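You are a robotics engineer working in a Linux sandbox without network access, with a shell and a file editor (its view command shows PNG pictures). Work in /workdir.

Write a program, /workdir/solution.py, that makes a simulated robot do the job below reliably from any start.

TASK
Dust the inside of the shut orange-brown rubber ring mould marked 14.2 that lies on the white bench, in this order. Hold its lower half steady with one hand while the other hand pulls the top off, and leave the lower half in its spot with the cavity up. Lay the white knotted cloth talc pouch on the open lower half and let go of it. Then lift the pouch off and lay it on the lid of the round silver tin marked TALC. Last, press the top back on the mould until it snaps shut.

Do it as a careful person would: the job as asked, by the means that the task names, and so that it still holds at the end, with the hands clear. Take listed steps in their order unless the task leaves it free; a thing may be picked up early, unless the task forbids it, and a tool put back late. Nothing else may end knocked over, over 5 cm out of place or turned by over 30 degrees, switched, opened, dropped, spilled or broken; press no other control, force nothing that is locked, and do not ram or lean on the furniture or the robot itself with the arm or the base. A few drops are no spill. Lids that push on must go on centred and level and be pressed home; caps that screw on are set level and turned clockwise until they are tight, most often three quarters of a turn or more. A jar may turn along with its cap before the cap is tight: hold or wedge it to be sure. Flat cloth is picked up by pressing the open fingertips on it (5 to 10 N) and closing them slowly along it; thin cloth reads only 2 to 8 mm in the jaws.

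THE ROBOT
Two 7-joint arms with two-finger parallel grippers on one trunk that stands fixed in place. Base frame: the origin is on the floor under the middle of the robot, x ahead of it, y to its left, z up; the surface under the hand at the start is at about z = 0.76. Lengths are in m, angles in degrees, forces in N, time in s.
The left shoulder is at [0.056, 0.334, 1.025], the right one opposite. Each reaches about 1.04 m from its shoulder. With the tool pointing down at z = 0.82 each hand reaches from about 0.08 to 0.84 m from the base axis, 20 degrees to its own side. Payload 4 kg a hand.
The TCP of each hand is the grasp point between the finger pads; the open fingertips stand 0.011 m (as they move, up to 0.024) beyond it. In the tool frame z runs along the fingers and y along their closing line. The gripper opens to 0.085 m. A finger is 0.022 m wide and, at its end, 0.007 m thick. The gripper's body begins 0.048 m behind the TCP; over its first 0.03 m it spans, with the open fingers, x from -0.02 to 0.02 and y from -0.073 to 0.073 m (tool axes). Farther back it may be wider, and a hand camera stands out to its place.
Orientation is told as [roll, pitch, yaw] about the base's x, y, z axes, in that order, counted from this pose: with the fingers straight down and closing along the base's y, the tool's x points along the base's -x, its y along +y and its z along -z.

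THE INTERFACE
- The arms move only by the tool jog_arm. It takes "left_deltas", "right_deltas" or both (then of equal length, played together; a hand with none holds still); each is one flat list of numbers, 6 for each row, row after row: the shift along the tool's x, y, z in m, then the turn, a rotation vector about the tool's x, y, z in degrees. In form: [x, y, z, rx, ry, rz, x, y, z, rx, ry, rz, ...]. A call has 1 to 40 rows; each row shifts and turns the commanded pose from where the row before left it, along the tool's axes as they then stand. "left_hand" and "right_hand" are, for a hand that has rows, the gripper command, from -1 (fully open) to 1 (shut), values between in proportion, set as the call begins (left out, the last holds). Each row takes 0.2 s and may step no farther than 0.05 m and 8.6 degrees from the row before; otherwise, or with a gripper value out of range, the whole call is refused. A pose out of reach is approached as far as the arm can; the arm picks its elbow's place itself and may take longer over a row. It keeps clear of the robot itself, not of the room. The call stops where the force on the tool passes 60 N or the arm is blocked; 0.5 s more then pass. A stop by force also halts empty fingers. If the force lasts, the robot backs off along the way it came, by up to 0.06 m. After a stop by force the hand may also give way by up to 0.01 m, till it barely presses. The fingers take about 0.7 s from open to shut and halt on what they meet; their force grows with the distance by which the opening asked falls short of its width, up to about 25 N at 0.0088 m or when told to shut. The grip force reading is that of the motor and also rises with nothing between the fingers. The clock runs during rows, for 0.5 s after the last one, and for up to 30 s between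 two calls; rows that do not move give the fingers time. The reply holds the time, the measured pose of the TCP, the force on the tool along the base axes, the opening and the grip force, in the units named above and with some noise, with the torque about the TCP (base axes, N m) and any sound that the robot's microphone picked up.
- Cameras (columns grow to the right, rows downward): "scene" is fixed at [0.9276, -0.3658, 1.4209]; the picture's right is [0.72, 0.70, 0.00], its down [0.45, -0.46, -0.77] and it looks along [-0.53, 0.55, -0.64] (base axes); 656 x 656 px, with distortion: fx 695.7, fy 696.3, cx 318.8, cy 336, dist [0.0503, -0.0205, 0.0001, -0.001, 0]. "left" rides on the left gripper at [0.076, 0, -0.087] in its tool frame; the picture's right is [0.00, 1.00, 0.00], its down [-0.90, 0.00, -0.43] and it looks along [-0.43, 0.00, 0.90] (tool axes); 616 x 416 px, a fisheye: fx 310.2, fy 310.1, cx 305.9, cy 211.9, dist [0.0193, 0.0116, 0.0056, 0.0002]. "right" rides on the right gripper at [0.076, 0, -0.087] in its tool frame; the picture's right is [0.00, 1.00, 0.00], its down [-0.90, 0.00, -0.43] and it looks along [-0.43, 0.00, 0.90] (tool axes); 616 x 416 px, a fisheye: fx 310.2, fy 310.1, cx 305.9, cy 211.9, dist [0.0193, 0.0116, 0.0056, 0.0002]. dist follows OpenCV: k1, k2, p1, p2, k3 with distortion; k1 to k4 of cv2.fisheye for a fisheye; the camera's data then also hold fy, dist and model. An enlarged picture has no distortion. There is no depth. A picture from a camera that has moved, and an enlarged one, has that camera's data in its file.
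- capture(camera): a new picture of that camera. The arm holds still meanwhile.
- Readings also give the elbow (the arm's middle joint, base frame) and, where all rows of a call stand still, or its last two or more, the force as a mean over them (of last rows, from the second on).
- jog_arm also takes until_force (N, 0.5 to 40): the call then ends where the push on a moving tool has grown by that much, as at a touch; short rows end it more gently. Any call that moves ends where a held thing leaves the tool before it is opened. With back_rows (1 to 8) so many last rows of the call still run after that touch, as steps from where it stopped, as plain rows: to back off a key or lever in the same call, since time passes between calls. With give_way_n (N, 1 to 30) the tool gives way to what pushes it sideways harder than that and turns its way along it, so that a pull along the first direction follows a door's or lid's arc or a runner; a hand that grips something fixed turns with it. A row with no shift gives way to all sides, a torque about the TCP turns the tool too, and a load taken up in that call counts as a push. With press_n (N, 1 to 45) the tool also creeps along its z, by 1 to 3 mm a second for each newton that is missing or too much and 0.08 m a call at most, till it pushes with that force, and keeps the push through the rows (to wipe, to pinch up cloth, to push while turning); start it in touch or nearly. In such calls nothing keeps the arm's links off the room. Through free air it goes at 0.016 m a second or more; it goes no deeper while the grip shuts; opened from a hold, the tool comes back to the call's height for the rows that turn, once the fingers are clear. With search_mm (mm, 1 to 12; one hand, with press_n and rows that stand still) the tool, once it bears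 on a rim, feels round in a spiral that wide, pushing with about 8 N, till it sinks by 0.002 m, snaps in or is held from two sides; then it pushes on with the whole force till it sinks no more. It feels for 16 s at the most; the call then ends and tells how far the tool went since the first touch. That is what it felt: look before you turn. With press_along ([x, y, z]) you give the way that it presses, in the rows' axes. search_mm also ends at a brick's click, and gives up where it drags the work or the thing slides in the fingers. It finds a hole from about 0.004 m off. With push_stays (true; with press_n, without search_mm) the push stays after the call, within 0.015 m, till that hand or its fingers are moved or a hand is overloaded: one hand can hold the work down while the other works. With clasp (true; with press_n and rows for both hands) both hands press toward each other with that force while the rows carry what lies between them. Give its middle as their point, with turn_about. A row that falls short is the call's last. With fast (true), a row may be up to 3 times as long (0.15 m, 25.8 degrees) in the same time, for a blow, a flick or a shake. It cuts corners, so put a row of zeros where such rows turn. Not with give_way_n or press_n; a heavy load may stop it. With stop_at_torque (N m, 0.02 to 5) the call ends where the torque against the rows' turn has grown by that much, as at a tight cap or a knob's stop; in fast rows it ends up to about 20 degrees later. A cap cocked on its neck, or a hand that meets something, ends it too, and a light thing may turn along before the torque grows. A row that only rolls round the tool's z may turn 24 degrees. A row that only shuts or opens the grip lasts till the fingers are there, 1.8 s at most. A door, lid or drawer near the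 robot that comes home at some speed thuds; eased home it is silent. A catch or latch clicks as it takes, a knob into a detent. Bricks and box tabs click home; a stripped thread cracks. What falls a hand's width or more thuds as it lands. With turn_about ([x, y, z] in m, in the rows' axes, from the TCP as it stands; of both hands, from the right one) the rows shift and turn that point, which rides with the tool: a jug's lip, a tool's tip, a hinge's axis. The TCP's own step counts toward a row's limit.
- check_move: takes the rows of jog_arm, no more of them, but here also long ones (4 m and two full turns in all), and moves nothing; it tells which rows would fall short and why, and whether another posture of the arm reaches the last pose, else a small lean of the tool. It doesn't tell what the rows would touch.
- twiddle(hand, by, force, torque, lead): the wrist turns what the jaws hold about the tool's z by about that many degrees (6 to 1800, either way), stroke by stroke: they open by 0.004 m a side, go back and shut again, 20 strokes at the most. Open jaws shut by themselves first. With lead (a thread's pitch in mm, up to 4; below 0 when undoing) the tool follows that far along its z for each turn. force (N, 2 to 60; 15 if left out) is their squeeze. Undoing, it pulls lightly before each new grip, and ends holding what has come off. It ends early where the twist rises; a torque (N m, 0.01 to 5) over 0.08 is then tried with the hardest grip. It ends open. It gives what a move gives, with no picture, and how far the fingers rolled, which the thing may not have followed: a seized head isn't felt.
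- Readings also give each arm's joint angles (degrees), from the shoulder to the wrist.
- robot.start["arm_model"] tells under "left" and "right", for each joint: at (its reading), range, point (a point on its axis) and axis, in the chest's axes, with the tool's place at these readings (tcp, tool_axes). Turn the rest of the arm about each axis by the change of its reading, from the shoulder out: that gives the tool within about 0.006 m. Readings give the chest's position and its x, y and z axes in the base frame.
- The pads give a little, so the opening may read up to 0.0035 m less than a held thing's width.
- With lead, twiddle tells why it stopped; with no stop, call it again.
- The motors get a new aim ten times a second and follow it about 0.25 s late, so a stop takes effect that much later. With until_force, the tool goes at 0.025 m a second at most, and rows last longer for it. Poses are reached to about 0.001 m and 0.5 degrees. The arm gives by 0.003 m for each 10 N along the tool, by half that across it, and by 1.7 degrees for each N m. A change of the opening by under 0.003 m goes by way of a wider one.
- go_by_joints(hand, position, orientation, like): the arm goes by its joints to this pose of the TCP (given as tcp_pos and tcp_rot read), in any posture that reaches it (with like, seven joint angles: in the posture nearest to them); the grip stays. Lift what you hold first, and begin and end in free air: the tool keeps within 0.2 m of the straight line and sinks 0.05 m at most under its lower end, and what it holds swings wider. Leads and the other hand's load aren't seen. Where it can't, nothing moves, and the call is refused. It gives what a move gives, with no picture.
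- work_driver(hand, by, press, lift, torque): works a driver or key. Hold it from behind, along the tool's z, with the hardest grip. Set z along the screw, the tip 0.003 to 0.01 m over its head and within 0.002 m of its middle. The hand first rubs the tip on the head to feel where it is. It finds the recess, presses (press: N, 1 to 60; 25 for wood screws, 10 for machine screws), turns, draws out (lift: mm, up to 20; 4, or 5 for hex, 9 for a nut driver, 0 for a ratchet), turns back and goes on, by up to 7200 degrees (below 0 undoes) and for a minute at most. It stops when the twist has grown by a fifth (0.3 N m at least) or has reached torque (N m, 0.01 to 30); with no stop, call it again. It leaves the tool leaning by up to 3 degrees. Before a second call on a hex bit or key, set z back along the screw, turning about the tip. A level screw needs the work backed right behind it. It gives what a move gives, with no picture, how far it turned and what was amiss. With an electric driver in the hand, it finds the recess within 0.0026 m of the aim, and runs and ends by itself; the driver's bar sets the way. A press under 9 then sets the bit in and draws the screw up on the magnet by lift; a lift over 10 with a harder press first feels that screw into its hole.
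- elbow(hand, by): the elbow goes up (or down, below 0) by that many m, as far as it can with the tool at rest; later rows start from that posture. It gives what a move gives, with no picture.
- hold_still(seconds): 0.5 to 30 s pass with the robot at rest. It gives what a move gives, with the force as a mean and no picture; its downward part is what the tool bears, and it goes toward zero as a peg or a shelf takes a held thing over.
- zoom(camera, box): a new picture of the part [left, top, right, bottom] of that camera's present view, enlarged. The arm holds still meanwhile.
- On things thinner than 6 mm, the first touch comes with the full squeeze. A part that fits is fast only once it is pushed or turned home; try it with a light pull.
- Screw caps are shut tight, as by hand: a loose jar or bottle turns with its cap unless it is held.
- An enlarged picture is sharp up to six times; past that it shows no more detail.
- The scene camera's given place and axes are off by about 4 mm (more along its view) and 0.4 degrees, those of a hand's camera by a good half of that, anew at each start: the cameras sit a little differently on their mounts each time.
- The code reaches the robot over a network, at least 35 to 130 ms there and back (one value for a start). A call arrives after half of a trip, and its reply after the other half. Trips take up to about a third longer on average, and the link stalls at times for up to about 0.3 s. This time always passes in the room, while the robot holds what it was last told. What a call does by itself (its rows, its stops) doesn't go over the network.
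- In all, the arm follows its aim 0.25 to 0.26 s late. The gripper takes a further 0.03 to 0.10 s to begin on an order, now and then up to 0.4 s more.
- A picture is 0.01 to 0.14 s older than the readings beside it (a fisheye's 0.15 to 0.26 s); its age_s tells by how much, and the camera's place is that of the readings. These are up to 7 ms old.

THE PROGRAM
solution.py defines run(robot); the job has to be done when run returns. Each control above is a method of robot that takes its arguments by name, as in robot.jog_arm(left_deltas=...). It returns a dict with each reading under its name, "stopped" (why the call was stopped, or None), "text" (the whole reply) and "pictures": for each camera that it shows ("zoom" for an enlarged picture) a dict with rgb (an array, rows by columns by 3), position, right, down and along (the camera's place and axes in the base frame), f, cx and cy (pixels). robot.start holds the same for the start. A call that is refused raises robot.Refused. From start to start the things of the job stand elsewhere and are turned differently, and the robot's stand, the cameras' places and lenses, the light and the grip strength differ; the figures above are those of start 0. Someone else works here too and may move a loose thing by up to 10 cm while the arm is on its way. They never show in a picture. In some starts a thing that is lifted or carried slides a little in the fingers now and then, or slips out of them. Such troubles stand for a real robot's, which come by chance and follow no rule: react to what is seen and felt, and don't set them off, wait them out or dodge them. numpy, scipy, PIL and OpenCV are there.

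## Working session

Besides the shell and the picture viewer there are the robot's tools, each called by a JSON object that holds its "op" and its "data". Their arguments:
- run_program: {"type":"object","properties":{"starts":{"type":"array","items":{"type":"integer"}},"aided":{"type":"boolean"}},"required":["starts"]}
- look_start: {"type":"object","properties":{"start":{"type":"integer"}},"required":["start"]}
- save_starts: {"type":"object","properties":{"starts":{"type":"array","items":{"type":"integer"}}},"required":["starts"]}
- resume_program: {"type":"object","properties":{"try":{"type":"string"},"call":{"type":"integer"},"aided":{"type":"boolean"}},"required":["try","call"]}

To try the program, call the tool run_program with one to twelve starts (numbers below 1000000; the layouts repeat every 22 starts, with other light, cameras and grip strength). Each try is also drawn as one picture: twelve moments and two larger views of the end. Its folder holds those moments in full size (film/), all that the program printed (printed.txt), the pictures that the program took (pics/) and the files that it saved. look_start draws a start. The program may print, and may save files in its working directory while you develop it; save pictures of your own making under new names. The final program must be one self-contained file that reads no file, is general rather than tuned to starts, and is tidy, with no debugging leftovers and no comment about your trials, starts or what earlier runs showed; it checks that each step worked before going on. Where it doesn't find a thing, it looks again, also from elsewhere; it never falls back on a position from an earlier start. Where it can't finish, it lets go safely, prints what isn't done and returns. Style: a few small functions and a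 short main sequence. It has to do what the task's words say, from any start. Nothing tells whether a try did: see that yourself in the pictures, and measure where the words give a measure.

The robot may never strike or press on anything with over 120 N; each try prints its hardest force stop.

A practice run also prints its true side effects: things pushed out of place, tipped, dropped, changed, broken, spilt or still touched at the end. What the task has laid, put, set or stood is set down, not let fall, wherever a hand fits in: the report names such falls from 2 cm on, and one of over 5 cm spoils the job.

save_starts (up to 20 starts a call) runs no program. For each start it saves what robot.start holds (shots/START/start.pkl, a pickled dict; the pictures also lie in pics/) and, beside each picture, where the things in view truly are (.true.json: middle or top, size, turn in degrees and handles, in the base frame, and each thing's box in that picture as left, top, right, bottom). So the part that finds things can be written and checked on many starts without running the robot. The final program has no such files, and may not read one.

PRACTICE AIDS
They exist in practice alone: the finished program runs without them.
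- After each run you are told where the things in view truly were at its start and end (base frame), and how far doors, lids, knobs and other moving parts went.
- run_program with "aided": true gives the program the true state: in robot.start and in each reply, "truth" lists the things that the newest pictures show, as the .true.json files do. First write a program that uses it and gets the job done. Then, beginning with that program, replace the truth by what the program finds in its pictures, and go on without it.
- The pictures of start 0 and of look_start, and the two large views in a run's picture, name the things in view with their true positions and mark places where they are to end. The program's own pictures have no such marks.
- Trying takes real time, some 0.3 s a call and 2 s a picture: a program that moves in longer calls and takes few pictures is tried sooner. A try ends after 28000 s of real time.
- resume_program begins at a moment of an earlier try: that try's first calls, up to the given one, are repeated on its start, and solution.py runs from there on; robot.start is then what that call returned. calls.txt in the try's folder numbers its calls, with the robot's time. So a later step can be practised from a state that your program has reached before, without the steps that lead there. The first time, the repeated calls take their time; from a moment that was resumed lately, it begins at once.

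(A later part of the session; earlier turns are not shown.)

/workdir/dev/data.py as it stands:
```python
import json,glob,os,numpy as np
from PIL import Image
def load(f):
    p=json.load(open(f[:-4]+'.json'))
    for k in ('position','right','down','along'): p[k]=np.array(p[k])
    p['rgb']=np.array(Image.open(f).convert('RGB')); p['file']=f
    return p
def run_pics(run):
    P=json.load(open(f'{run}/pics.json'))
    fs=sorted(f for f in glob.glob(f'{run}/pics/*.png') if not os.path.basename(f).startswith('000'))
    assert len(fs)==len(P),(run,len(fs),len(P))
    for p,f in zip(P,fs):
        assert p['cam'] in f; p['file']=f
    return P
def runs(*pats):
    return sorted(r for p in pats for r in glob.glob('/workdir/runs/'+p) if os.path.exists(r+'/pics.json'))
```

View /workdir/view/steps.png

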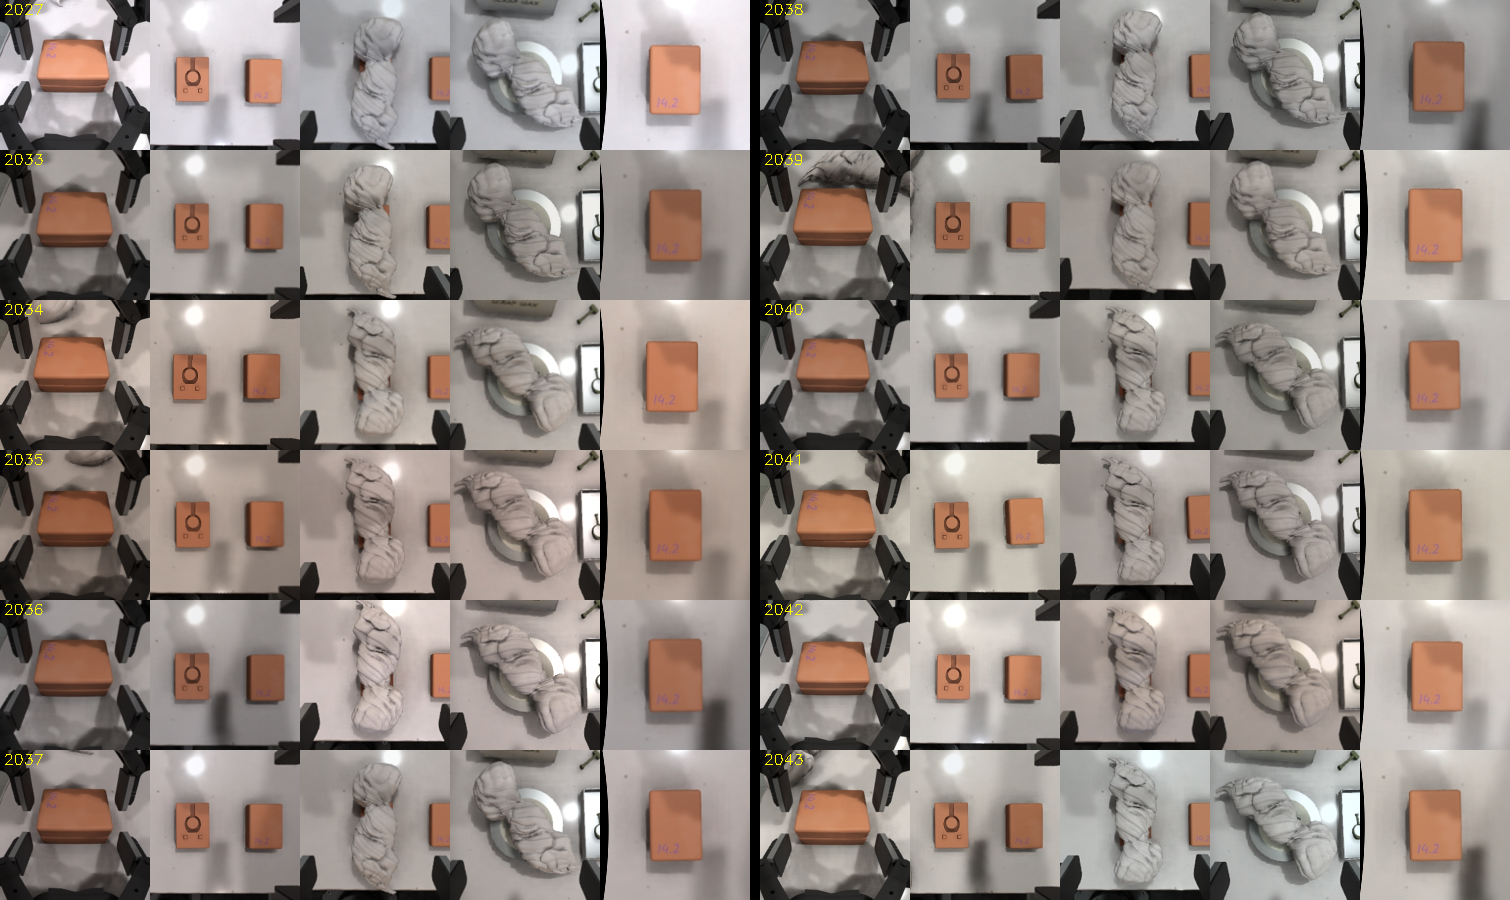

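{"op": "run_program", "data": {"starts": [48211,93017,127344,250981,333120,417766,502339,618402,707071,815550,902468,999983]}}

```text
start 48211: the program ran to its end; ended at 249 s after 162 calls; force stops 0; side effects: none; picture: runs/055_start48211/film.png
truly, at the start (base frame, m): ring mould middle [0.57, -0.1, 0.77], turned -90.0 degrees; talc pouch middle [0.667, 0.291, 0.778]; talc tin lid middle [0.795, 0.1, 0.778], turned -90.0 degrees; mould top middle [0.57, -0.1, 0.786], turned -90.0 degrees; emergency stop middle [0.755, 0.363, 1.057], slid to 0.0 (shut 0.0, open 0.007); power switch middle [0.745, 0.372, 0.964], turned to 90.0 degrees (shut 0.0, open 90.0); wax ring middle [0.791, -0.06, 0.767], turned -104.0 degrees; fan key middle [0.817, 0.431, 0.989], slid to -0.0 (shut 0.0, open 0.002); steel ring tray middle [0.8, -0.07, 0.768], turned -88.0 degrees; wax ring middle [0.796, -0.019, 0.767], turned -82.0 degrees; bench scale tare button middle [0.784, -0.325, 0.779], slid to -0.0 (shut 0.0, open 0.002); back key middle [0.836, 0.453, 0.989], slid to -0.0 (shut 0.0, open 0.002); talc tin middle [0.795, 0.1, 0.771], turned -90.0 degrees; time plus key middle [0.832, 0.457, 0.963], slid to -0.0 (shut 0.0, open 0.002); bench scale middle [0.87, -0.27, 0.769], turned -90.0 degrees; stop key middle [0.856, 0.475, 0.989], slid to -0.0 (shut 0.0, open 0.002)
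truly, at the end (base frame, m): ring mould middle [0.571, -0.099, 0.77], turned -90.0 degrees; talc pouch middle [0.792, 0.101, 0.801]; talc tin lid middle [0.795, 0.1, 0.778], turned -90.0 degrees; mould top middle [0.571, -0.099, 0.786], turned -90.0 degrees; wax ring middle [0.791, -0.06, 0.767], turned -104.0 degrees; steel ring tray middle [0.8, -0.07, 0.768], turned -88.0 degrees; wax ring middle [0.796, -0.019, 0.767], turned -82.0 degrees; bench scale tare button middle [0.784, -0.325, 0.779], slid to -0.0 (shut 0.0, open 0.002); talc tin middle [0.795, 0.1, 0.771], turned -90.0 degrees; bench scale middle [0.87, -0.27, 0.769], turned -90.0 degrees; rubber stamp middle [0.79, -0.44, 0.796], turned -84.0 degrees; wax offcut middle [0.902, -0.003, 0.764], turned -50.0 degrees; ring size mandrel middle [0.97, -0.08, 0.837], turned -90.0 degrees; wax offcut middle [0.931, 0.129, 0.767], turned -80.0 degrees
truly, parts that move: emergency stop slides from 0 (shut) to 7 (open) mm: 0 at the start, 0 to 0 on the way, 0 at the end; power switch turns from 0 (shut) to 90 (open) degrees: 90 at the start, 90 to 90 on the way, 90 at the end; fan key slides from 0 (shut) to 2 (open) mm: -0 at the start, -0 to -0 on the way, -0 at the end; bench scale tare button slides from 0 (shut) to 2 (open) mm: -0 at the start, -0 to -0 on the way, -0 at the end; back key slides from 0 (shut) to 2 (open) mm: -0 at the start, -0 to -0 on the way, -0 at the end; time plus key slides from 0 (shut) to 2 (open) mm: -0 at the start, -0 to -0 on the way, -0 at the end; stop key slides from 0 (shut) to 2 (open) mm: -0 at the start, -0 to -0 on the way, -0 at the end; top unit drawer slides from 0 (shut) to 370 (open) mm: -0 at the start, -0 to -0 on the way, -0 at the end
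Done.

start 93017: the program ran to its end; ended at 228 s after 157 calls; force stops 0; side effects: none; picture: runs/055_start93017/film.png
truly, at the start (base frame, m): ring mould middle [0.57, -0.15, 0.77], turned -90.0 degrees; talc pouch middle [0.683, 0.23, 0.778]; talc tin lid middle [0.795, 0.05, 0.778], turned -90.0 degrees; mould top middle [0.57, -0.15, 0.786], turned -90.0 degrees; power switch middle [0.745, 0.322, 0.964], turned to 90.0 degrees (shut 0.0, open 90.0); wax ring middle [0.791, -0.11, 0.767], turned -104.0 degrees; wax ring middle [0.796, -0.069, 0.767], turned -82.0 degrees; steel ring tray middle [0.8, -0.12, 0.768], turned -88.0 degrees; back key middle [0.836, 0.403, 0.989], slid to -0.0 (shut 0.0, open 0.002); talc tin middle [0.795, 0.05, 0.771], turned -90.0 degrees; stop key middle [0.856, 0.425, 0.989], slid to -0.0 (shut 0.0, open 0.002); bench scale tare button middle [0.784, -0.375, 0.779], slid to -0.0 (shut 0.0, open 0.002); temp minus key middle [0.852, 0.429, 0.963], slid to -0.0 (shut 0.0, open 0.002); start key middle [0.876, 0.447, 0.989], slid to -0.0 (shut 0.0, open 0.002)
truly, at the end (base frame, m): ring mould middle [0.57, -0.15, 0.77], turned -90.0 degrees; talc pouch middle [0.794, 0.054, 0.801]; talc tin lid middle [0.795, 0.05, 0.778], turned -90.0 degrees; mould top middle [0.57, -0.15, 0.786], turned -90.0 degrees; wax ring middle [0.791, -0.11, 0.767], turned -104.0 degrees; steel ring tray middle [0.8, -0.12, 0.768], turned -88.0 degrees; wax ring middle [0.796, -0.069, 0.767], turned -82.0 degrees; bench scale tare button middle [0.784, -0.375, 0.779], slid to -0.0 (shut 0.0, open 0.002); talc tin middle [0.795, 0.05, 0.771], turned -90.0 degrees; bench scale middle [0.87, -0.32, 0.769],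 turned -90.0 degrees; rubber stamp middle [0.79, -0.49, 0.796], turned -84.0 degrees; wax offcut middle [0.902, -0.053, 0.764], turned -50.0 degrees; ring size mandrel middle [0.97, -0.13, 0.837], turned -90.0 degrees; wax offcut middle [0.931, 0.079, 0.767], turned -80.0 degrees
truly, parts that move: power switch turns from 0 (shut) to 90 (open) degrees: 90 at the start, 90 to 90 on the way, 90 at the end; back key slides from 0 (shut) to 2 (open) mm: -0 at the start, -0 to -0 on the way, -0 at the end; stop key slides from 0 (shut) to 2 (open) mm: -0 at the start, -0 to -0 on the way, -0 at the end; bench scale tare button slides from 0 (shut) to 2 (open) mm: -0 at the start, -0 to -0 on the way, -0 at the end; temp minus key slides from 0 (shut) to 2 (open) mm: -0 at the start, -0 to -0 on the way, -0 at the end; start key slides from 0 (shut) to 2 (open) mm: -0 at the start, -0 to -0 on the way, -0 at the end; top unit drawer slides from 0 (shut) to 370 (open) mm: -0 at the start, -0 to -0 on the way, -0 at the end; second unit drawer slides from 0 (shut) to 370 (open) mm: 0 at the start, 0 to 0 on the way, 0 at the end
Done.

start 127344: the program ran to its end; ended at 235 s after 154 calls; force stops 0; side effects: none; picture: runs/055_start127344/film.png
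truly, at the start (base frame, m): ring mould middle [0.52, -0.1, 0.77], turned -90.0 degrees; talc pouch middle [0.555, 0.306, 0.778]; talc tin lid middle [0.745, 0.1, 0.778], turned -90.0 degrees; mould top middle [0.52, -0.1, 0.786], turned -90.0 degrees; emergency stop middle [0.705, 0.363, 1.057], slid to 0.0 (shut 0.0, open 0.007); power switch middle [0.695, 0.372, 0.964], turned to 90.0 degrees (shut 0.0, open 90.0); heat key middle [0.747, 0.409, 0.989], slid to -0.0 (shut 0.0, open 0.002); fan key middle [0.767, 0.431, 0.989], slid to -0.0 (shut 0.0, open 0.002); time minus key middle [0.762, 0.435, 0.963], slid to -0.0 (shut 0.0, open 0.002); wax ring middle [0.741, -0.06, 0.767], turned -104.0 degrees; bench scale tare button middle [0.734, -0.325, 0.779], slid to -0.0 (shut 0.0, open 0.002); steel ring tray middle [0.75, -0.07, 0.768], turned -88.0 degrees; back key middle [0.786, 0.453, 0.989], slid to -0.0 (shut 0.0, open 0.002); wax ring middle [0.746, -0.019, 0.767], turned -82.0 degrees; time plus key middle [0.782, 0.457, 0.963], slid to -0.0 (shut 0.0, open 0.002); third program key middle [0.778, 0.461, 0.936], slid to -0.0 (shut 0.0, open 0.002)
truly, at the end (base frame, m): ring mould middle [0.52, -0.099, 0.77], turned -89.0 degrees; talc pouch middle [0.745, 0.101, 0.801]; talc tin lid middle [0.745, 0.1, 0.778], turned -90.0 degrees; mould top middle [0.52, -0.099, 0.786], turned -89.0 degrees; wax ring middle [0.741, -0.06, 0.767], turned -104.0 degrees; power switch middle [0.695, 0.372, 0.964], turned to 90.0 degrees (shut 0.0, open 90.0); steel ring tray middle [0.75, -0.07, 0.768], turned -88.0 degrees; wax ring middle [0.746, -0.019, 0.767], turned -82.0 degrees; bench scale tare button middle [0.734, -0.325, 0.779], slid to -0.0 (shut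 0.0, open 0.002); emergency stop middle [0.705, 0.363, 1.057], slid to 0.0 (shut 0.0, open 0.007); talc tin middle [0.745, 0.1, 0.771], turned -90.0 degrees; bench scale middle [0.82, -0.27, 0.769], turned -90.0 degrees; rubber stamp middle [0.74, -0.44, 0.796], turned -84.0 degrees; wax offcut middle [0.852, -0.003, 0.764], turned -50.0 degrees; ring size mandrel middle [0.92, -0.08, 0.837], turned -90.0 degrees
truly, parts that move: emergency stop slides from 0 (shut) to 7 (open) mm: 0 at the start, 0 to 0 on the way, 0 at the end; power switch turns from 0 (shut) to 90 (open) degrees: 90 at the start, 90 to 90 on the way, 90 at the end; heat key slides from 0 (shut) to 2 (open) mm: -0 at the start, -0 to -0 on the way, -0 at the end; fan key slides from 0 (shut) to 2 (open) mm: -0 at the start, -0 to -0 on the way, -0 at the end; time minus key slides from 0 (shut) to 2 (open) mm: -0 at the start, -0 to -0 on the way, -0 at the end; bench scale tare button slides from 0 (shut) to 2 (open) mm: -0 at the start, -0 to -0 on the way, -0 at the end; back key slides from 0 (shut) to 2 (open) mm: -0 at the start, -0 to -0 on the way, -0 at the end; time plus key slides from 0 (shut) to 2 (open) mm: -0 at the start, -0 to -0 on the way, -0 at the end
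Done.

start 250981: the program ran to its end; ended at 219 s after 151 calls; force stops 0; side effects: none; picture: runs/055_start250981/film.png
truly, at the start (base frame, m): ring mould middle [0.52, -0.15, 0.77], turned -90.0 degrees; talc pouch middle [0.47, 0.033, 0.778]; talc tin lid middle [0.745, 0.05, 0.778], turned -90.0 degrees; mould top middle [0.52, -0.15, 0.786], turned -90.0 degrees; bench scale tare button middle [0.734, -0.375, 0.779], slid to -0.0 (shut 0.0, open 0.002); emergency stop middle [0.705, 0.313, 1.057], slid to 0.0 (shut 0.0, open 0.007); power switch middle [0.695, 0.322, 0.964], turned to 90.0 degrees (shut 0.0, open 90.0); rubber stamp middle [0.74, -0.49, 0.796], turned -84.0 degrees; bench scale middle [0.82, -0.32, 0.769], turned -90.0 degrees; wax ring middle [0.741, -0.11, 0.767], turned -104.0 degrees; steel ring tray middle [0.75, -0.12, 0.768], turned -88.0 degrees; fan key middle [0.767, 0.381, 0.989], slid to -0.0 (shut 0.0, open 0.002); wax ring middle [0.746, -0.069, 0.767], turned -82.0 degrees; talc tin middle [0.745, 0.05, 0.771], turned -90.0 degrees; back key middle [0.786, 0.403, 0.989], slid to -0.0 (shut 0.0, open 0.002); time plus key middle [0.782, 0.407, 0.963], slid to -0.0 (shut 0.0, open 0.002)
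truly, at the end (base frame, m): ring mould middle [0.52, -0.149, 0.77], turned -89.0 degrees; talc pouch middle [0.751, 0.057, 0.801]; talc tin lid middle [0.745, 0.05, 0.778], turned -90.0 degrees; mould top middle [0.52, -0.149, 0.786], turned -90.0 degrees; wax ring middle [0.741, -0.11, 0.767], turned -104.0 degrees; power switch middle [0.695, 0.322, 0.964], turned to 90.0 degrees (shut 0.0, open 90.0); steel ring tray middle [0.75, -0.12, 0.768], turned -88.0 degrees; wax ring middle [0.746, -0.069, 0.767], turned -82.0 degrees; bench scale tare button middle [0.734, -0.375, 0.779], slid to -0.0 (shut 0.0, open 0.002); emergency stop middle [0.705, 0.313, 1.057], slid to 0.0 (shut 0.0, open 0.007); talc tin middle [0.745, 0.05, 0.771], turned -90.0 degrees; bench scale middle [0.82, -0.32, 0.769], turned -90.0 degrees; rubber stamp middle [0.74, -0.49, 0.796], turned -84.0 degrees; wax offcut middle [0.852, -0.053, 0.764], turned -50.0 degrees; ring size mandrel middle [0.92, -0.13, 0.837], turned -90.0 degrees
truly, parts that move: bench scale tare button slides from 0 (shut) to 2 (open) mm: -0 at the start, -0 to -0 on the way, -0 at the end; emergency stop slides from 0 (shut) to 7 (open) mm: 0 at the start, 0 to 0 on the way, 0 at the end; power switch turns from 0 (shut) to 90 (open) degrees: 90 at the start, 90 to 90 on the way, 90 at the end; fan key slides from 0 (shut) to 2 (open) mm: -0 at the start, -0 to -0 on the way, -0 at the end; back key slides from 0 (shut) to 2 (open) mm: -0 at the start, -0 to -0 on the way, -0 at the end; time plus key slides from 0 (shut) to 2 (open) mm: -0 at the start, -0 to -0 on the way, -0 at the end; top unit drawer slides from 0 (shut) to 370 (open) mm: -0 at the start, -0 to -0 on the way, -0 at the end; second unit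 drawer slides from 0 (shut) to 370 (open) mm: 0 at the start, 0 to 0 on the way, 0 at the end
Done.

start 333120: the program ran to its end; ended at 231 s after 149 calls; force stops 0; side effects: none; picture: runs/055_start333120/film.png
truly, at the start (base frame, m): ring mould middle [0.57, -0.1, 0.77], turned -90.0 degrees; talc pouch middle [0.571, 0.2, 0.778]; talc tin lid middle [0.795, 0.1, 0.778], turned -90.0 degrees; mould top middle [0.57, -0.1, 0.786], turned -90.0 degrees; wax ring middle [0.791, -0.06, 0.767], turned -104.0 degrees; power switch middle [0.745, 0.372, 0.964], turned to 90.0 degrees (shut 0.0, open 90.0); bench scale tare button middle [0.784, -0.325, 0.779], slid to -0.0 (shut 0.0, open 0.002); steel ring tray middle [0.8, -0.07, 0.768], turned -88.0 degrees; wax ring middle [0.796, -0.019, 0.767], turned -82.0 degrees; bench scale middle [0.87, -0.27, 0.769], turned -90.0 degrees
truly, at the end (base frame, m): ring mould middle [0.57, -0.098, 0.77], turned -89.0 degrees; talc pouch middle [0.799, 0.098, 0.801]; talc tin lid middle [0.795, 0.1, 0.778], turned -90.0 degrees; mould top middle [0.57, -0.098, 0.786], turned -90.0 degrees; wax ring middle [0.791, -0.06, 0.767], turned -104.0 degrees; steel ring tray middle [0.8, -0.07, 0.768], turned -88.0 degrees; wax ring middle [0.796, -0.019, 0.767], turned -82.0 degrees; bench scale tare button middle [0.784, -0.325, 0.779], slid to -0.0 (shut 0.0, open 0.002); talc tin middle [0.795, 0.1, 0.771], turned -90.0 degrees; bench scale middle [0.87, -0.27, 0.769], turned -90.0 degrees; rubber stamp middle [0.79, -0.44, 0.796], turned -84.0 degrees; wax offcut middle [0.902, -0.003, 0.764], turned -50.0 degrees; ring size mandrel middle [0.97, -0.08, 0.837], turned -90.0 degrees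; wax offcut middle [0.931, 0.129, 0.767], turned -80.0 degrees
truly, parts that move: power switch turns from 0 (shut) to 90 (open) degrees: 90 at the start, 90 to 90 on the way, 90 at the end; bench scale tare button slides from 0 (shut) to 2 (open) mm: -0 at the start, -0 to -0 on the way, -0 at the end; top unit drawer slides from 0 (shut) to 370 (open) mm: -0 at the start, -0 to -0 on the way, -0 at the end; second unit drawer slides from 0 (shut) to 370 (open) mm: 0 at the start, 0 to 0 on the way, 0 at the end; stop key slides from 0 (shut) to 2 (open) mm: -0 at the start, -0 to -0 on the way, -0 at the end
Done.

start 417766: the program ran to its end; ended at 256 s after 168 calls; force stops 0; side effects: none; picture: runs/055_start417766/film.png
truly, at the start (base frame, m): ring mould middle [0.52, -0.1, 0.77], turned -90.0 degrees; talc pouch middle [0.555, 0.306, 0.778]; talc tin lid middle [0.745, 0.1, 0.778], turned -90.0 degrees; power switch middle [0.695, 0.372, 0.964], turned to 90.0 degrees (shut 0.0, open 90.0); emergency stop middle [0.705, 0.363, 1.057], slid to 0.0 (shut 0.0, open 0.007); heat key middle [0.747, 0.409, 0.989], slid to -0.0 (shut 0.0, open 0.002); mould top middle [0.52, -0.1, 0.786], turned -90.0 degrees; fan key middle [0.767, 0.431, 0.989], slid to -0.0 (shut 0.0, open 0.002); time minus key middle [0.762, 0.435, 0.963], slid to -0.0 (shut 0.0, open 0.002); back key middle [0.786, 0.453, 0.989], slid to -0.0 (shut 0.0, open 0.002); time plus key middle [0.782, 0.457, 0.963], slid to -0.0 (shut 0.0, open 0.002); third program key middle [0.778, 0.461, 0.936], slid to -0.0 (shut 0.0, open 0.002); talc tin middle [0.745, 0.1, 0.771], turned -90.0 degrees; stop key middle [0.806, 0.475, 0.989], slid to -0.0 (shut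 0.0, open 0.002); temp minus key middle [0.802, 0.479, 0.963], slid to -0.0 (shut 0.0, open 0.002); second program key middle [0.798, 0.483, 0.936], slid to -0.0 (shut 0.0, open 0.002)
truly, at the end (base frame, m): ring mould middle [0.519, -0.099, 0.77], turned -90.0 degrees; talc pouch middle [0.747, 0.099, 0.801]; talc tin lid middle [0.745, 0.1, 0.778], turned -90.0 degrees; mould top middle [0.519, -0.099, 0.786], turned -90.0 degrees; wax ring middle [0.741, -0.06, 0.767], turned -104.0 degrees; steel ring tray middle [0.75, -0.07, 0.768], turned -88.0 degrees; wax ring middle [0.746, -0.019, 0.767], turned -82.0 degrees; bench scale tare button middle [0.734, -0.325, 0.779], slid to -0.0 (shut 0.0, open 0.002); talc tin middle [0.745, 0.1, 0.771], turned -90.0 degrees; bench scale middle [0.82, -0.27, 0.769], turned -90.0 degrees; rubber stamp middle [0.74, -0.44, 0.796], turned -84.0 degrees; wax offcut middle [0.852, -0.003, 0.764], turned -50.0 degrees; ring size mandrel middle [0.92, -0.08, 0.837], turned -90.0 degrees; wax offcut middle [0.881, 0.129, 0.767], turned -80.0 degrees
truly, parts that move: power switch turns from 0 (shut) to 90 (open) degrees: 90 at the start, 90 to 90 on the way, 90 at the end; emergency stop slides from 0 (shut) to 7 (open) mm: 0 at the start, 0 to 0 on the way, 0 at the end; heat key slides from 0 (shut) to 2 (open) mm: -0 at the start, -0 to -0 on the way, -0 at the end; fan key slides from 0 (shut) to 2 (open) mm: -0 at the start, -0 to -0 on the way, -0 at the end; time minus key slides from 0 (shut) to 2 (open) mm: -0 at the start, -0 to -0 on the way, -0 at the end; back key slides from 0 (shut) to 2 (open) mm: -0 at the start, -0 to -0 on the way, -0 at the end; time plus key slides from 0 (shut) to 2 (open) mm: -0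 at the start, -0 to -0 on the way, -0 at the end; third program key slides from 0 (shut) to 2 (open) mm: -0 at the start, -0 to -0 on the way, -0 at the end
Done.

start 502339: the program ran to its end; ended at 218 s after 148 calls; force stops 0; side effects: none; picture: runs/055_start502339/film.png
truly, at the start (base frame, m): ring mould middle [0.52, -0.1, 0.77], turned -90.0 degrees; talc pouch middle [0.504, 0.161, 0.778]; talc tin lid middle [0.745, 0.1, 0.778], turned -90.0 degrees; power switch middle [0.695, 0.372, 0.964], turned to 90.0 degrees (shut 0.0, open 90.0); mould top middle [0.52, -0.1, 0.786], turned -90.0 degrees; heat key middle [0.747, 0.41, 0.989], slid to -0.0 (shut 0.0, open 0.002); fan key middle [0.767, 0.432, 0.989], slid to -0.0 (shut 0.0, open 0.002); time minus key middle [0.762, 0.435, 0.963], slid to -0.0 (shut 0.0, open 0.002); back key middle [0.786, 0.453, 0.989], slid to -0.0 (shut 0.0, open 0.002); time plus key middle [0.782, 0.457, 0.963], slid to -0.0 (shut 0.0, open 0.002); third program key middle [0.778, 0.461, 0.936], slid to -0.0 (shut 0.0, open 0.002); talc tin middle [0.745, 0.1, 0.771], turned -90.0 degrees; stop key middle [0.806, 0.475, 0.989], slid to -0.0 (shut 0.0, open 0.002); temp minus key middle [0.802, 0.479, 0.963], slid to -0.0 (shut 0.0, open 0.002); second program key middle [0.797, 0.483, 0.936], slid to -0.0 (shut 0.0, open 0.002); wax ring middle [0.741, -0.06, 0.767], turned -104.0 degrees
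truly, at the end (base frame, m): ring mould middle [0.521, -0.1, 0.77], turned -90.0 degrees; talc pouch middle [0.746, 0.111, 0.801]; talc tin lid middle [0.745, 0.1, 0.778], turned -90.0 degrees; mould top middle [0.521, -0.1, 0.786], turned -90.0 degrees; wax ring middle [0.741, -0.06, 0.767], turned -104.0 degrees; steel ring tray middle [0.75, -0.07, 0.768], turned -88.0 degrees; wax ring middle [0.746, -0.019, 0.767], turned -82.0 degrees; bench scale tare button middle [0.734, -0.325, 0.779], slid to -0.0 (shut 0.0, open 0.002); talc tin middle [0.745, 0.1, 0.771], turned -90.0 degrees; bench scale middle [0.82, -0.27, 0.769], turned -90.0 degrees; rubber stamp middle [0.74, -0.44, 0.796], turned -84.0 degrees; wax offcut middle [0.852, -0.003, 0.764], turned -50.0 degrees; ring size mandrel middle [0.92, -0.08, 0.837], turned -90.0 degrees; wax offcut middle [0.881, 0.129, 0.767], turned -80.0 degrees
truly, parts that move: power switch turns from 0 (shut) to 90 (open) degrees: 90 at the start, 90 to 90 on the way, 90 at the end; heat key slides from 0 (shut) to 2 (open) mm: -0 at the start, -0 to -0 on the way, -0 at the end; fan key slides from 0 (shut) to 2 (open) mm: -0 at the start, -0 to -0 on the way, -0 at the end; time minus key slides from 0 (shut) to 2 (open) mm: -0 at the start, -0 to -0 on the way, -0 at the end; back key slides from 0 (shut) to 2 (open) mm: -0 at the start, -0 to -0 on the way, -0 at the end; time plus key slides from 0 (shut) to 2 (open) mm: -0 at the start, -0 to -0 on the way, -0 at the end; third program key slides from 0 (shut) to 2 (open) mm: -0 at the start, -0 to -0 on the way, -0 at the end; stop key slides from 0 (shut) to 2 (open) mm: -0 at the start, -0 to -0 on the way, -0 at the end
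Done.

start 618402: the program ran to its end; ended at 216 s after 148 calls; force stops 0; side effects: none; picture: runs/055_start618402/film.png
truly, at the start (base frame, m): ring mould middle [0.47, -0.1, 0.77], turned -90.0 degrees; talc pouch middle [0.449, 0.021, 0.778]; talc tin lid middle [0.695, 0.1, 0.778], turned -90.0 degrees; mould top middle [0.47, -0.1, 0.786], turned -90.0 degrees; bench scale tare button middle [0.684, -0.325, 0.779], slid to -0.0 (shut 0.0, open 0.002); wax ring middle [0.691, -0.06, 0.767], turned -104.0 degrees; rubber stamp middle [0.69, -0.44, 0.796], turned -84.0 degrees; steel ring tray middle [0.7, -0.07, 0.768], turned -88.0 degrees; bench scale middle [0.77, -0.27, 0.769], turned -90.0 degrees; wax ring middle [0.696, -0.019, 0.767], turned -82.0 degrees; talc tin middle [0.695, 0.1, 0.771], turned -90.0 degrees
truly, at the end (base frame, m): ring mould middle [0.471, -0.099, 0.77], turned -89.0 degrees; talc pouch middle [0.691, 0.098, 0.801]; talc tin lid middle [0.695, 0.1, 0.778], turned -90.0 degrees; mould top middle [0.471, -0.099, 0.786], turned -90.0 degrees; wax ring middle [0.691, -0.06, 0.767], turned -104.0 degrees; steel ring tray middle [0.7, -0.07, 0.768], turned -88.0 degrees; wax ring middle [0.696, -0.019, 0.767], turned -82.0 degrees; bench scale tare button middle [0.684, -0.325, 0.779], slid to -0.0 (shut 0.0, open 0.002); talc tin middle [0.695, 0.1, 0.771], turned -90.0 degrees; bench scale middle [0.77, -0.27, 0.769], turned -90.0 degrees; rubber stamp middle [0.69, -0.44, 0.796], turned -84.0 degrees; wax offcut middle [0.802, -0.003, 0.764], turned -50.0 degrees; ring size mandrel middle [0.87, -0.08, 0.837], turned -90.0 degrees; wax offcut middle [0.831, 0.129, 0.767], turned -80.0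 degrees
truly, parts that move: bench scale tare button slides from 0 (shut) to 2 (open) mm: -0 at the start, -0 to -0 on the way, -0 at the end
Done.

start 707071: the program ran to its end; ended at 240 s after 160 calls; force stops 0; side effects: none; picture: runs/055_start707071/film.png
truly, at the start (base frame, m): ring mould middle [0.52, -0.1, 0.77], turned -90.0 degrees; talc pouch middle [0.504, 0.161, 0.778]; talc tin lid middle [0.745, 0.1, 0.778], turned -90.0 degrees; power switch middle [0.695, 0.372, 0.964], turned to 90.0 degrees (shut 0.0, open 90.0); mould top middle [0.52, -0.1, 0.786], turned -90.0 degrees; fan key middle [0.767, 0.431, 0.989], slid to -0.0 (shut 0.0, open 0.002); back key middle [0.786, 0.453, 0.989], slid to -0.0 (shut 0.0, open 0.002); time plus key middle [0.782, 0.457, 0.963], slid to -0.0 (shut 0.0, open 0.002); stop key middle [0.806, 0.475, 0.989], slid to -0.0 (shut 0.0, open 0.002); temp minus key middle [0.802, 0.479, 0.963], slid to -0.0 (shut 0.0, open 0.002); second program key middle [0.798, 0.483, 0.936], slid to -0.0 (shut 0.0, open 0.002); talc tin middle [0.745, 0.1, 0.771], turned -90.0 degrees; start key middle [0.826, 0.497, 0.989], slid to -0.0 (shut 0.0, open 0.002); temp plus key middle [0.822, 0.501, 0.963], slid to -0.0 (shut 0.0, open 0.002); bench scale tare button middle [0.734, -0.325, 0.779], slid to -0.0 (shut 0.0, open 0.002); first program key middle [0.817, 0.505, 0.936], slid to -0.0 (shut 0.0, open 0.002)
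truly, at the end (base frame, m): ring mould middle [0.52, -0.1, 0.77], turned -90.0 degrees; talc pouch middle [0.74, 0.093, 0.801]; talc tin lid middle [0.745, 0.1, 0.778], turned -90.0 degrees; mould top middle [0.52, -0.1, 0.786], turned -90.0 degrees; wax ring middle [0.741, -0.06, 0.767], turned -104.0 degrees; steel ring tray middle [0.75, -0.07, 0.768], turned -88.0 degrees; wax ring middle [0.746, -0.019, 0.767], turned -82.0 degrees; bench scale tare button middle [0.734, -0.325, 0.779], slid to -0.0 (shut 0.0, open 0.002); talc tin middle [0.745, 0.1, 0.771], turned -90.0 degrees; bench scale middle [0.82, -0.27, 0.769], turned -90.0 degrees; rubber stamp middle [0.74, -0.44, 0.796], turned -84.0 degrees; wax offcut middle [0.852, -0.003, 0.764], turned -50.0 degrees; ring size mandrel middle [0.92, -0.08, 0.837], turned -90.0 degrees; wax offcut middle [0.881, 0.129, 0.767], turned -80.0 degrees
truly, parts that move: power switch turns from 0 (shut) to 90 (open) degrees: 90 at the start, 90 to 90 on the way, 90 at the end; fan key slides from 0 (shut) to 2 (open) mm: -0 at the start, -0 to -0 on the way, -0 at the end; back key slides from 0 (shut) to 2 (open) mm: -0 at the start, -0 to -0 on the way, -0 at the end; time plus key slides from 0 (shut) to 2 (open) mm: -0 at the start, -0 to -0 on the way, -0 at the end; stop key slides from 0 (shut) to 2 (open) mm: -0 at the start, -0 to -0 on the way, -0 at the end; temp minus key slides from 0 (shut) to 2 (open) mm: -0 at the start, -0 to -0 on the way, -0 at the end; second program key slides from 0 (shut) to 2 (open) mm: -0 at the start, -0 to -0 on the way, -0 at the end; start key slides from 0 (shut) to 2 (open) mm: -0 at the start, -0 to -0 on the way, -0 at the end
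shut_mould: what the right hand held slipped out
Done.

start 815550: the program ran to its end; ended at 215 s after 145 calls; force stops 0; side effects: none; picture: runs/055_start815550/film.png
truly, at the start (base frame, m): ring mould middle [0.52, -0.1, 0.77], turned -90.0 degrees; talc pouch middle [0.492, 0.08, 0.778]; talc tin lid middle [0.745, 0.1, 0.778], turned -90.0 degrees; power switch middle [0.695, 0.372, 0.964], turned to 90.0 degrees (shut 0.0, open 90.0); mould top middle [0.52, -0.1, 0.786], turned -90.0 degrees; back key middle [0.786, 0.453, 0.989], slid to -0.0 (shut 0.0, open 0.002); bench scale tare button middle [0.734, -0.325, 0.779], slid to -0.0 (shut 0.0, open 0.002); talc tin middle [0.745, 0.1, 0.771], turned -90.0 degrees; stop key middle [0.806, 0.475, 0.989], slid to -0.0 (shut 0.0, open 0.002); temp minus key middle [0.802, 0.479, 0.963], slid to -0.0 (shut 0.0, open 0.002); wax ring middle [0.741, -0.06, 0.767], turned -104.0 degrees; start key middle [0.826, 0.497, 0.989], slid to -0.0 (shut 0.0, open 0.002); rubber stamp middle [0.74, -0.44, 0.796], turned -84.0 degrees; temp plus key middle [0.822, 0.501, 0.963], slid to -0.0 (shut 0.0, open 0.002); first program key middle [0.817, 0.505, 0.936], slid to -0.0 (shut 0.0, open 0.002); steel ring tray middle [0.75, -0.07, 0.768], turned -88.0 degrees
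truly, at the end (base frame, m): ring mould middle [0.522, -0.1, 0.77], turned -90.0 degrees; talc pouch middle [0.748, 0.096, 0.801]; talc tin lid middle [0.745, 0.1, 0.778], turned -90.0 degrees; mould top middle [0.522, -0.1, 0.786], turned -90.0 degrees; wax ring middle [0.741, -0.06, 0.767], turned -104.0 degrees; steel ring tray middle [0.75, -0.07, 0.768], turned -88.0 degrees; wax ring middle [0.746, -0.019, 0.767], turned -82.0 degrees; bench scale tare button middle [0.734, -0.325, 0.779], slid to -0.0 (shut 0.0, open 0.002); talc tin middle [0.745, 0.1, 0.771], turned -90.0 degrees; bench scale middle [0.82, -0.27, 0.769], turned -90.0 degrees; rubber stamp middle [0.74, -0.44, 0.796], turned -84.0 degrees; wax offcut middle [0.852, -0.003, 0.764], turned -50.0 degrees; ring size mandrel middle [0.92, -0.08, 0.837], turned -90.0 degrees
truly, parts that move: power switch turns from 0 (shut) to 90 (open) degrees: 90 at the start, 90 to 90 on the way, 90 at the end; back key slides from 0 (shut) to 2 (open) mm: -0 at the start, -0 to -0 on the way, -0 at the end; bench scale tare button slides from 0 (shut) to 2 (open) mm: -0 at the start, -0 to -0 on the way, -0 at the end; stop key slides from 0 (shut) to 2 (open) mm: -0 at the start, -0 to -0 on the way, -0 at the end; temp minus key slides from 0 (shut) to 2 (open) mm: -0 at the start, -0 to -0 on the way, -0 at the end; start key slides from 0 (shut) to 2 (open) mm: -0 at the start, -0 to -0 on the way, -0 at the end; temp plus key slides from 0 (shut) to 2 (open) mm: -0 at the start, -0 to -0 on the way, -0 at the end; first program key slides from 0 (shut) to 2 (open) mm: -0 at the start, -0 to -0 on the way, -0 at the end
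Done.

start 902468: the program ran to its end; ended at 223 s after 149 calls; force stops 0; side effects: none; picture: runs/055_start902468/film.png
truly, at the start (base frame, m): ring mould middle [0.52, -0.1, 0.77], turned -90.0 degrees; talc pouch middle [0.562, 0.122, 0.778]; talc tin lid middle [0.745, 0.1, 0.778], turned -90.0 degrees; power switch middle [0.695, 0.372, 0.964], turned to 90.0 degrees (shut 0.0, open 90.0); mould top middle [0.52, -0.1, 0.786], turned -90.0 degrees; back key middle [0.786, 0.453, 0.989], slid to -0.0 (shut 0.0, open 0.002); stop key middle [0.806, 0.475, 0.989], slid to -0.0 (shut 0.0, open 0.002); temp minus key middle [0.802, 0.479, 0.963], slid to -0.0 (shut 0.0, open 0.002); bench scale tare button middle [0.734, -0.325, 0.779], slid to -0.0 (shut 0.0, open 0.002); talc tin middle [0.745, 0.1, 0.771], turned -90.0 degrees; start key middle [0.826, 0.497, 0.989], slid to -0.0 (shut 0.0, open 0.002); temp plus key middle [0.821, 0.501, 0.963], slid to -0.0 (shut 0.0, open 0.002); first program key middle [0.817, 0.505, 0.936], slid to -0.0 (shut 0.0, open 0.002); wax ring middle [0.741, -0.06, 0.767], turned -104.0 degrees; steel ring tray middle [0.75, -0.07, 0.768], turned -88.0 degrees; wax ring middle [0.746, -0.019, 0.767], turned -82.0 degrees
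truly, at the end (base frame, m): ring mould middle [0.519, -0.098, 0.77], turned -90.0 degrees; talc pouch middle [0.743, 0.099, 0.801]; talc tin lid middle [0.745, 0.1, 0.778], turned -90.0 degrees; mould top middle [0.519, -0.098, 0.786], turned -91.0 degrees; wax ring middle [0.741, -0.06, 0.767], turned -104.0 degrees; steel ring tray middle [0.75, -0.07, 0.768], turned -88.0 degrees; wax ring middle [0.746, -0.019, 0.767], turned -82.0 degrees; bench scale tare button middle [0.734, -0.325, 0.779], slid to -0.0 (shut 0.0, open 0.002); talc tin middle [0.745, 0.1, 0.771], turned -90.0 degrees; bench scale middle [0.82, -0.27, 0.769], turned -90.0 degrees; rubber stamp middle [0.74, -0.44, 0.796], turned -84.0 degrees; wax offcut middle [0.852, -0.003, 0.764], turned -50.0 degrees; ring size mandrel middle [0.92, -0.08, 0.837], turned -90.0 degrees; wax offcut middle [0.881, 0.129, 0.767], turned -80.0 degrees
truly, parts that move: power switch turns from 0 (shut) to 90 (open) degrees: 90 at the start, 90 to 90 on the way, 90 at the end; back key slides from 0 (shut) to 2 (open) mm: -0 at the start, -0 to -0 on the way, -0 at the end; stop key slides from 0 (shut) to 2 (open) mm: -0 at the start, -0 to -0 on the way, -0 at the end; temp minus key slides from 0 (shut) to 2 (open) mm: -0 at the start, -0 to -0 on the way, -0 at the end; bench scale tare button slides from 0 (shut) to 2 (open) mm: -0 at the start, -0 to -0 on the way, -0 at the end; start key slides from 0 (shut) to 2 (open) mm: -0 at the start, -0 to -0 on the way, -0 at the end; temp plus key slides from 0 (shut) to 2 (open) mm: -0 at the start, -0 to -0 on the way, -0 at the end; first program key slides from 0 (shut) to 2 (open) mm: -0 at the start, -0 to -0 on the way, -0 at the end
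Done.

start 999983: the program ran to its end; ended at 232 s after 152 calls; force stops 0; side effects: none; picture: runs/055_start999983/film.png
truly, at the start (base frame, m): ring mould middle [0.52, -0.05, 0.77], turned -90.0 degrees; talc pouch middle [0.6, 0.118, 0.778]; talc tin lid middle [0.745, 0.15, 0.778], turned -90.0 degrees; mould top middle [0.52, -0.05, 0.786], turned -90.0 degrees; power switch middle [0.695, 0.422, 0.964], turned to 90.0 degrees (shut 0.0, open 90.0); emergency stop middle [0.705, 0.413, 1.057], slid to 0.0 (shut 0.0, open 0.007); bench scale tare button middle [0.734, -0.275, 0.779], slid to -0.0 (shut 0.0, open 0.002); talc tin middle [0.745, 0.15, 0.771], turned -90.0 degrees; rubber stamp middle [0.74, -0.39, 0.796], turned -84.0 degrees; wax ring middle [0.741, -0.01, 0.767], turned -104.0 degrees; steel ring tray middle [0.75, -0.02, 0.768], turned -88.0 degrees; wax ring middle [0.746, 0.031, 0.767], turned -82.0 degrees; bench scale middle [0.82, -0.22, 0.769], turned -90.0 degrees
truly, at the end (base frame, m): ring mould middle [0.52, -0.049, 0.77], turned -90.0 degrees; talc pouch middle [0.743, 0.147, 0.801]; talc tin lid middle [0.745, 0.15, 0.778], turned -90.0 degrees; mould top middle [0.52, -0.049, 0.786], turned -90.0 degrees; wax ring middle [0.741, -0.01, 0.767], turned -104.0 degrees; steel ring tray middle [0.75, -0.02, 0.768], turned -88.0 degrees; wax ring middle [0.746, 0.031, 0.767], turned -82.0 degrees; bench scale tare button middle [0.734, -0.275, 0.779], slid to -0.0 (shut 0.0, open 0.002); talc tin middle [0.745, 0.15, 0.771], turned -90.0 degrees; bench scale middle [0.82, -0.22, 0.769], turned -90.0 degrees; rubber stamp middle [0.74, -0.39, 0.796], turned -84.0 degrees; wax offcut middle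 [0.852, 0.047, 0.764], turned -50.0 degrees; ring size mandrel middle [0.92, -0.03, 0.837], turned -90.0 degrees; wax offcut middle [0.881, 0.179, 0.767], turned -80.0 degrees
truly, parts that move: power switch turns from 0 (shut) to 90 (open) degrees: 90 at the start, 90 to 90 on the way, 90 at the end; emergency stop slides from 0 (shut) to 7 (open) mm: 0 at the start, 0 to 0 on the way, 0 at the end; bench scale tare button slides from 0 (shut) to 2 (open) mm: -0 at the start, -0 to -0 on the way, -0 at the end
Done.
```

```bash
cd /workdir && python3 dev/steps.py '055*'; cmp solution.py dev/final_v5.py && echo same
```

```text
same
```

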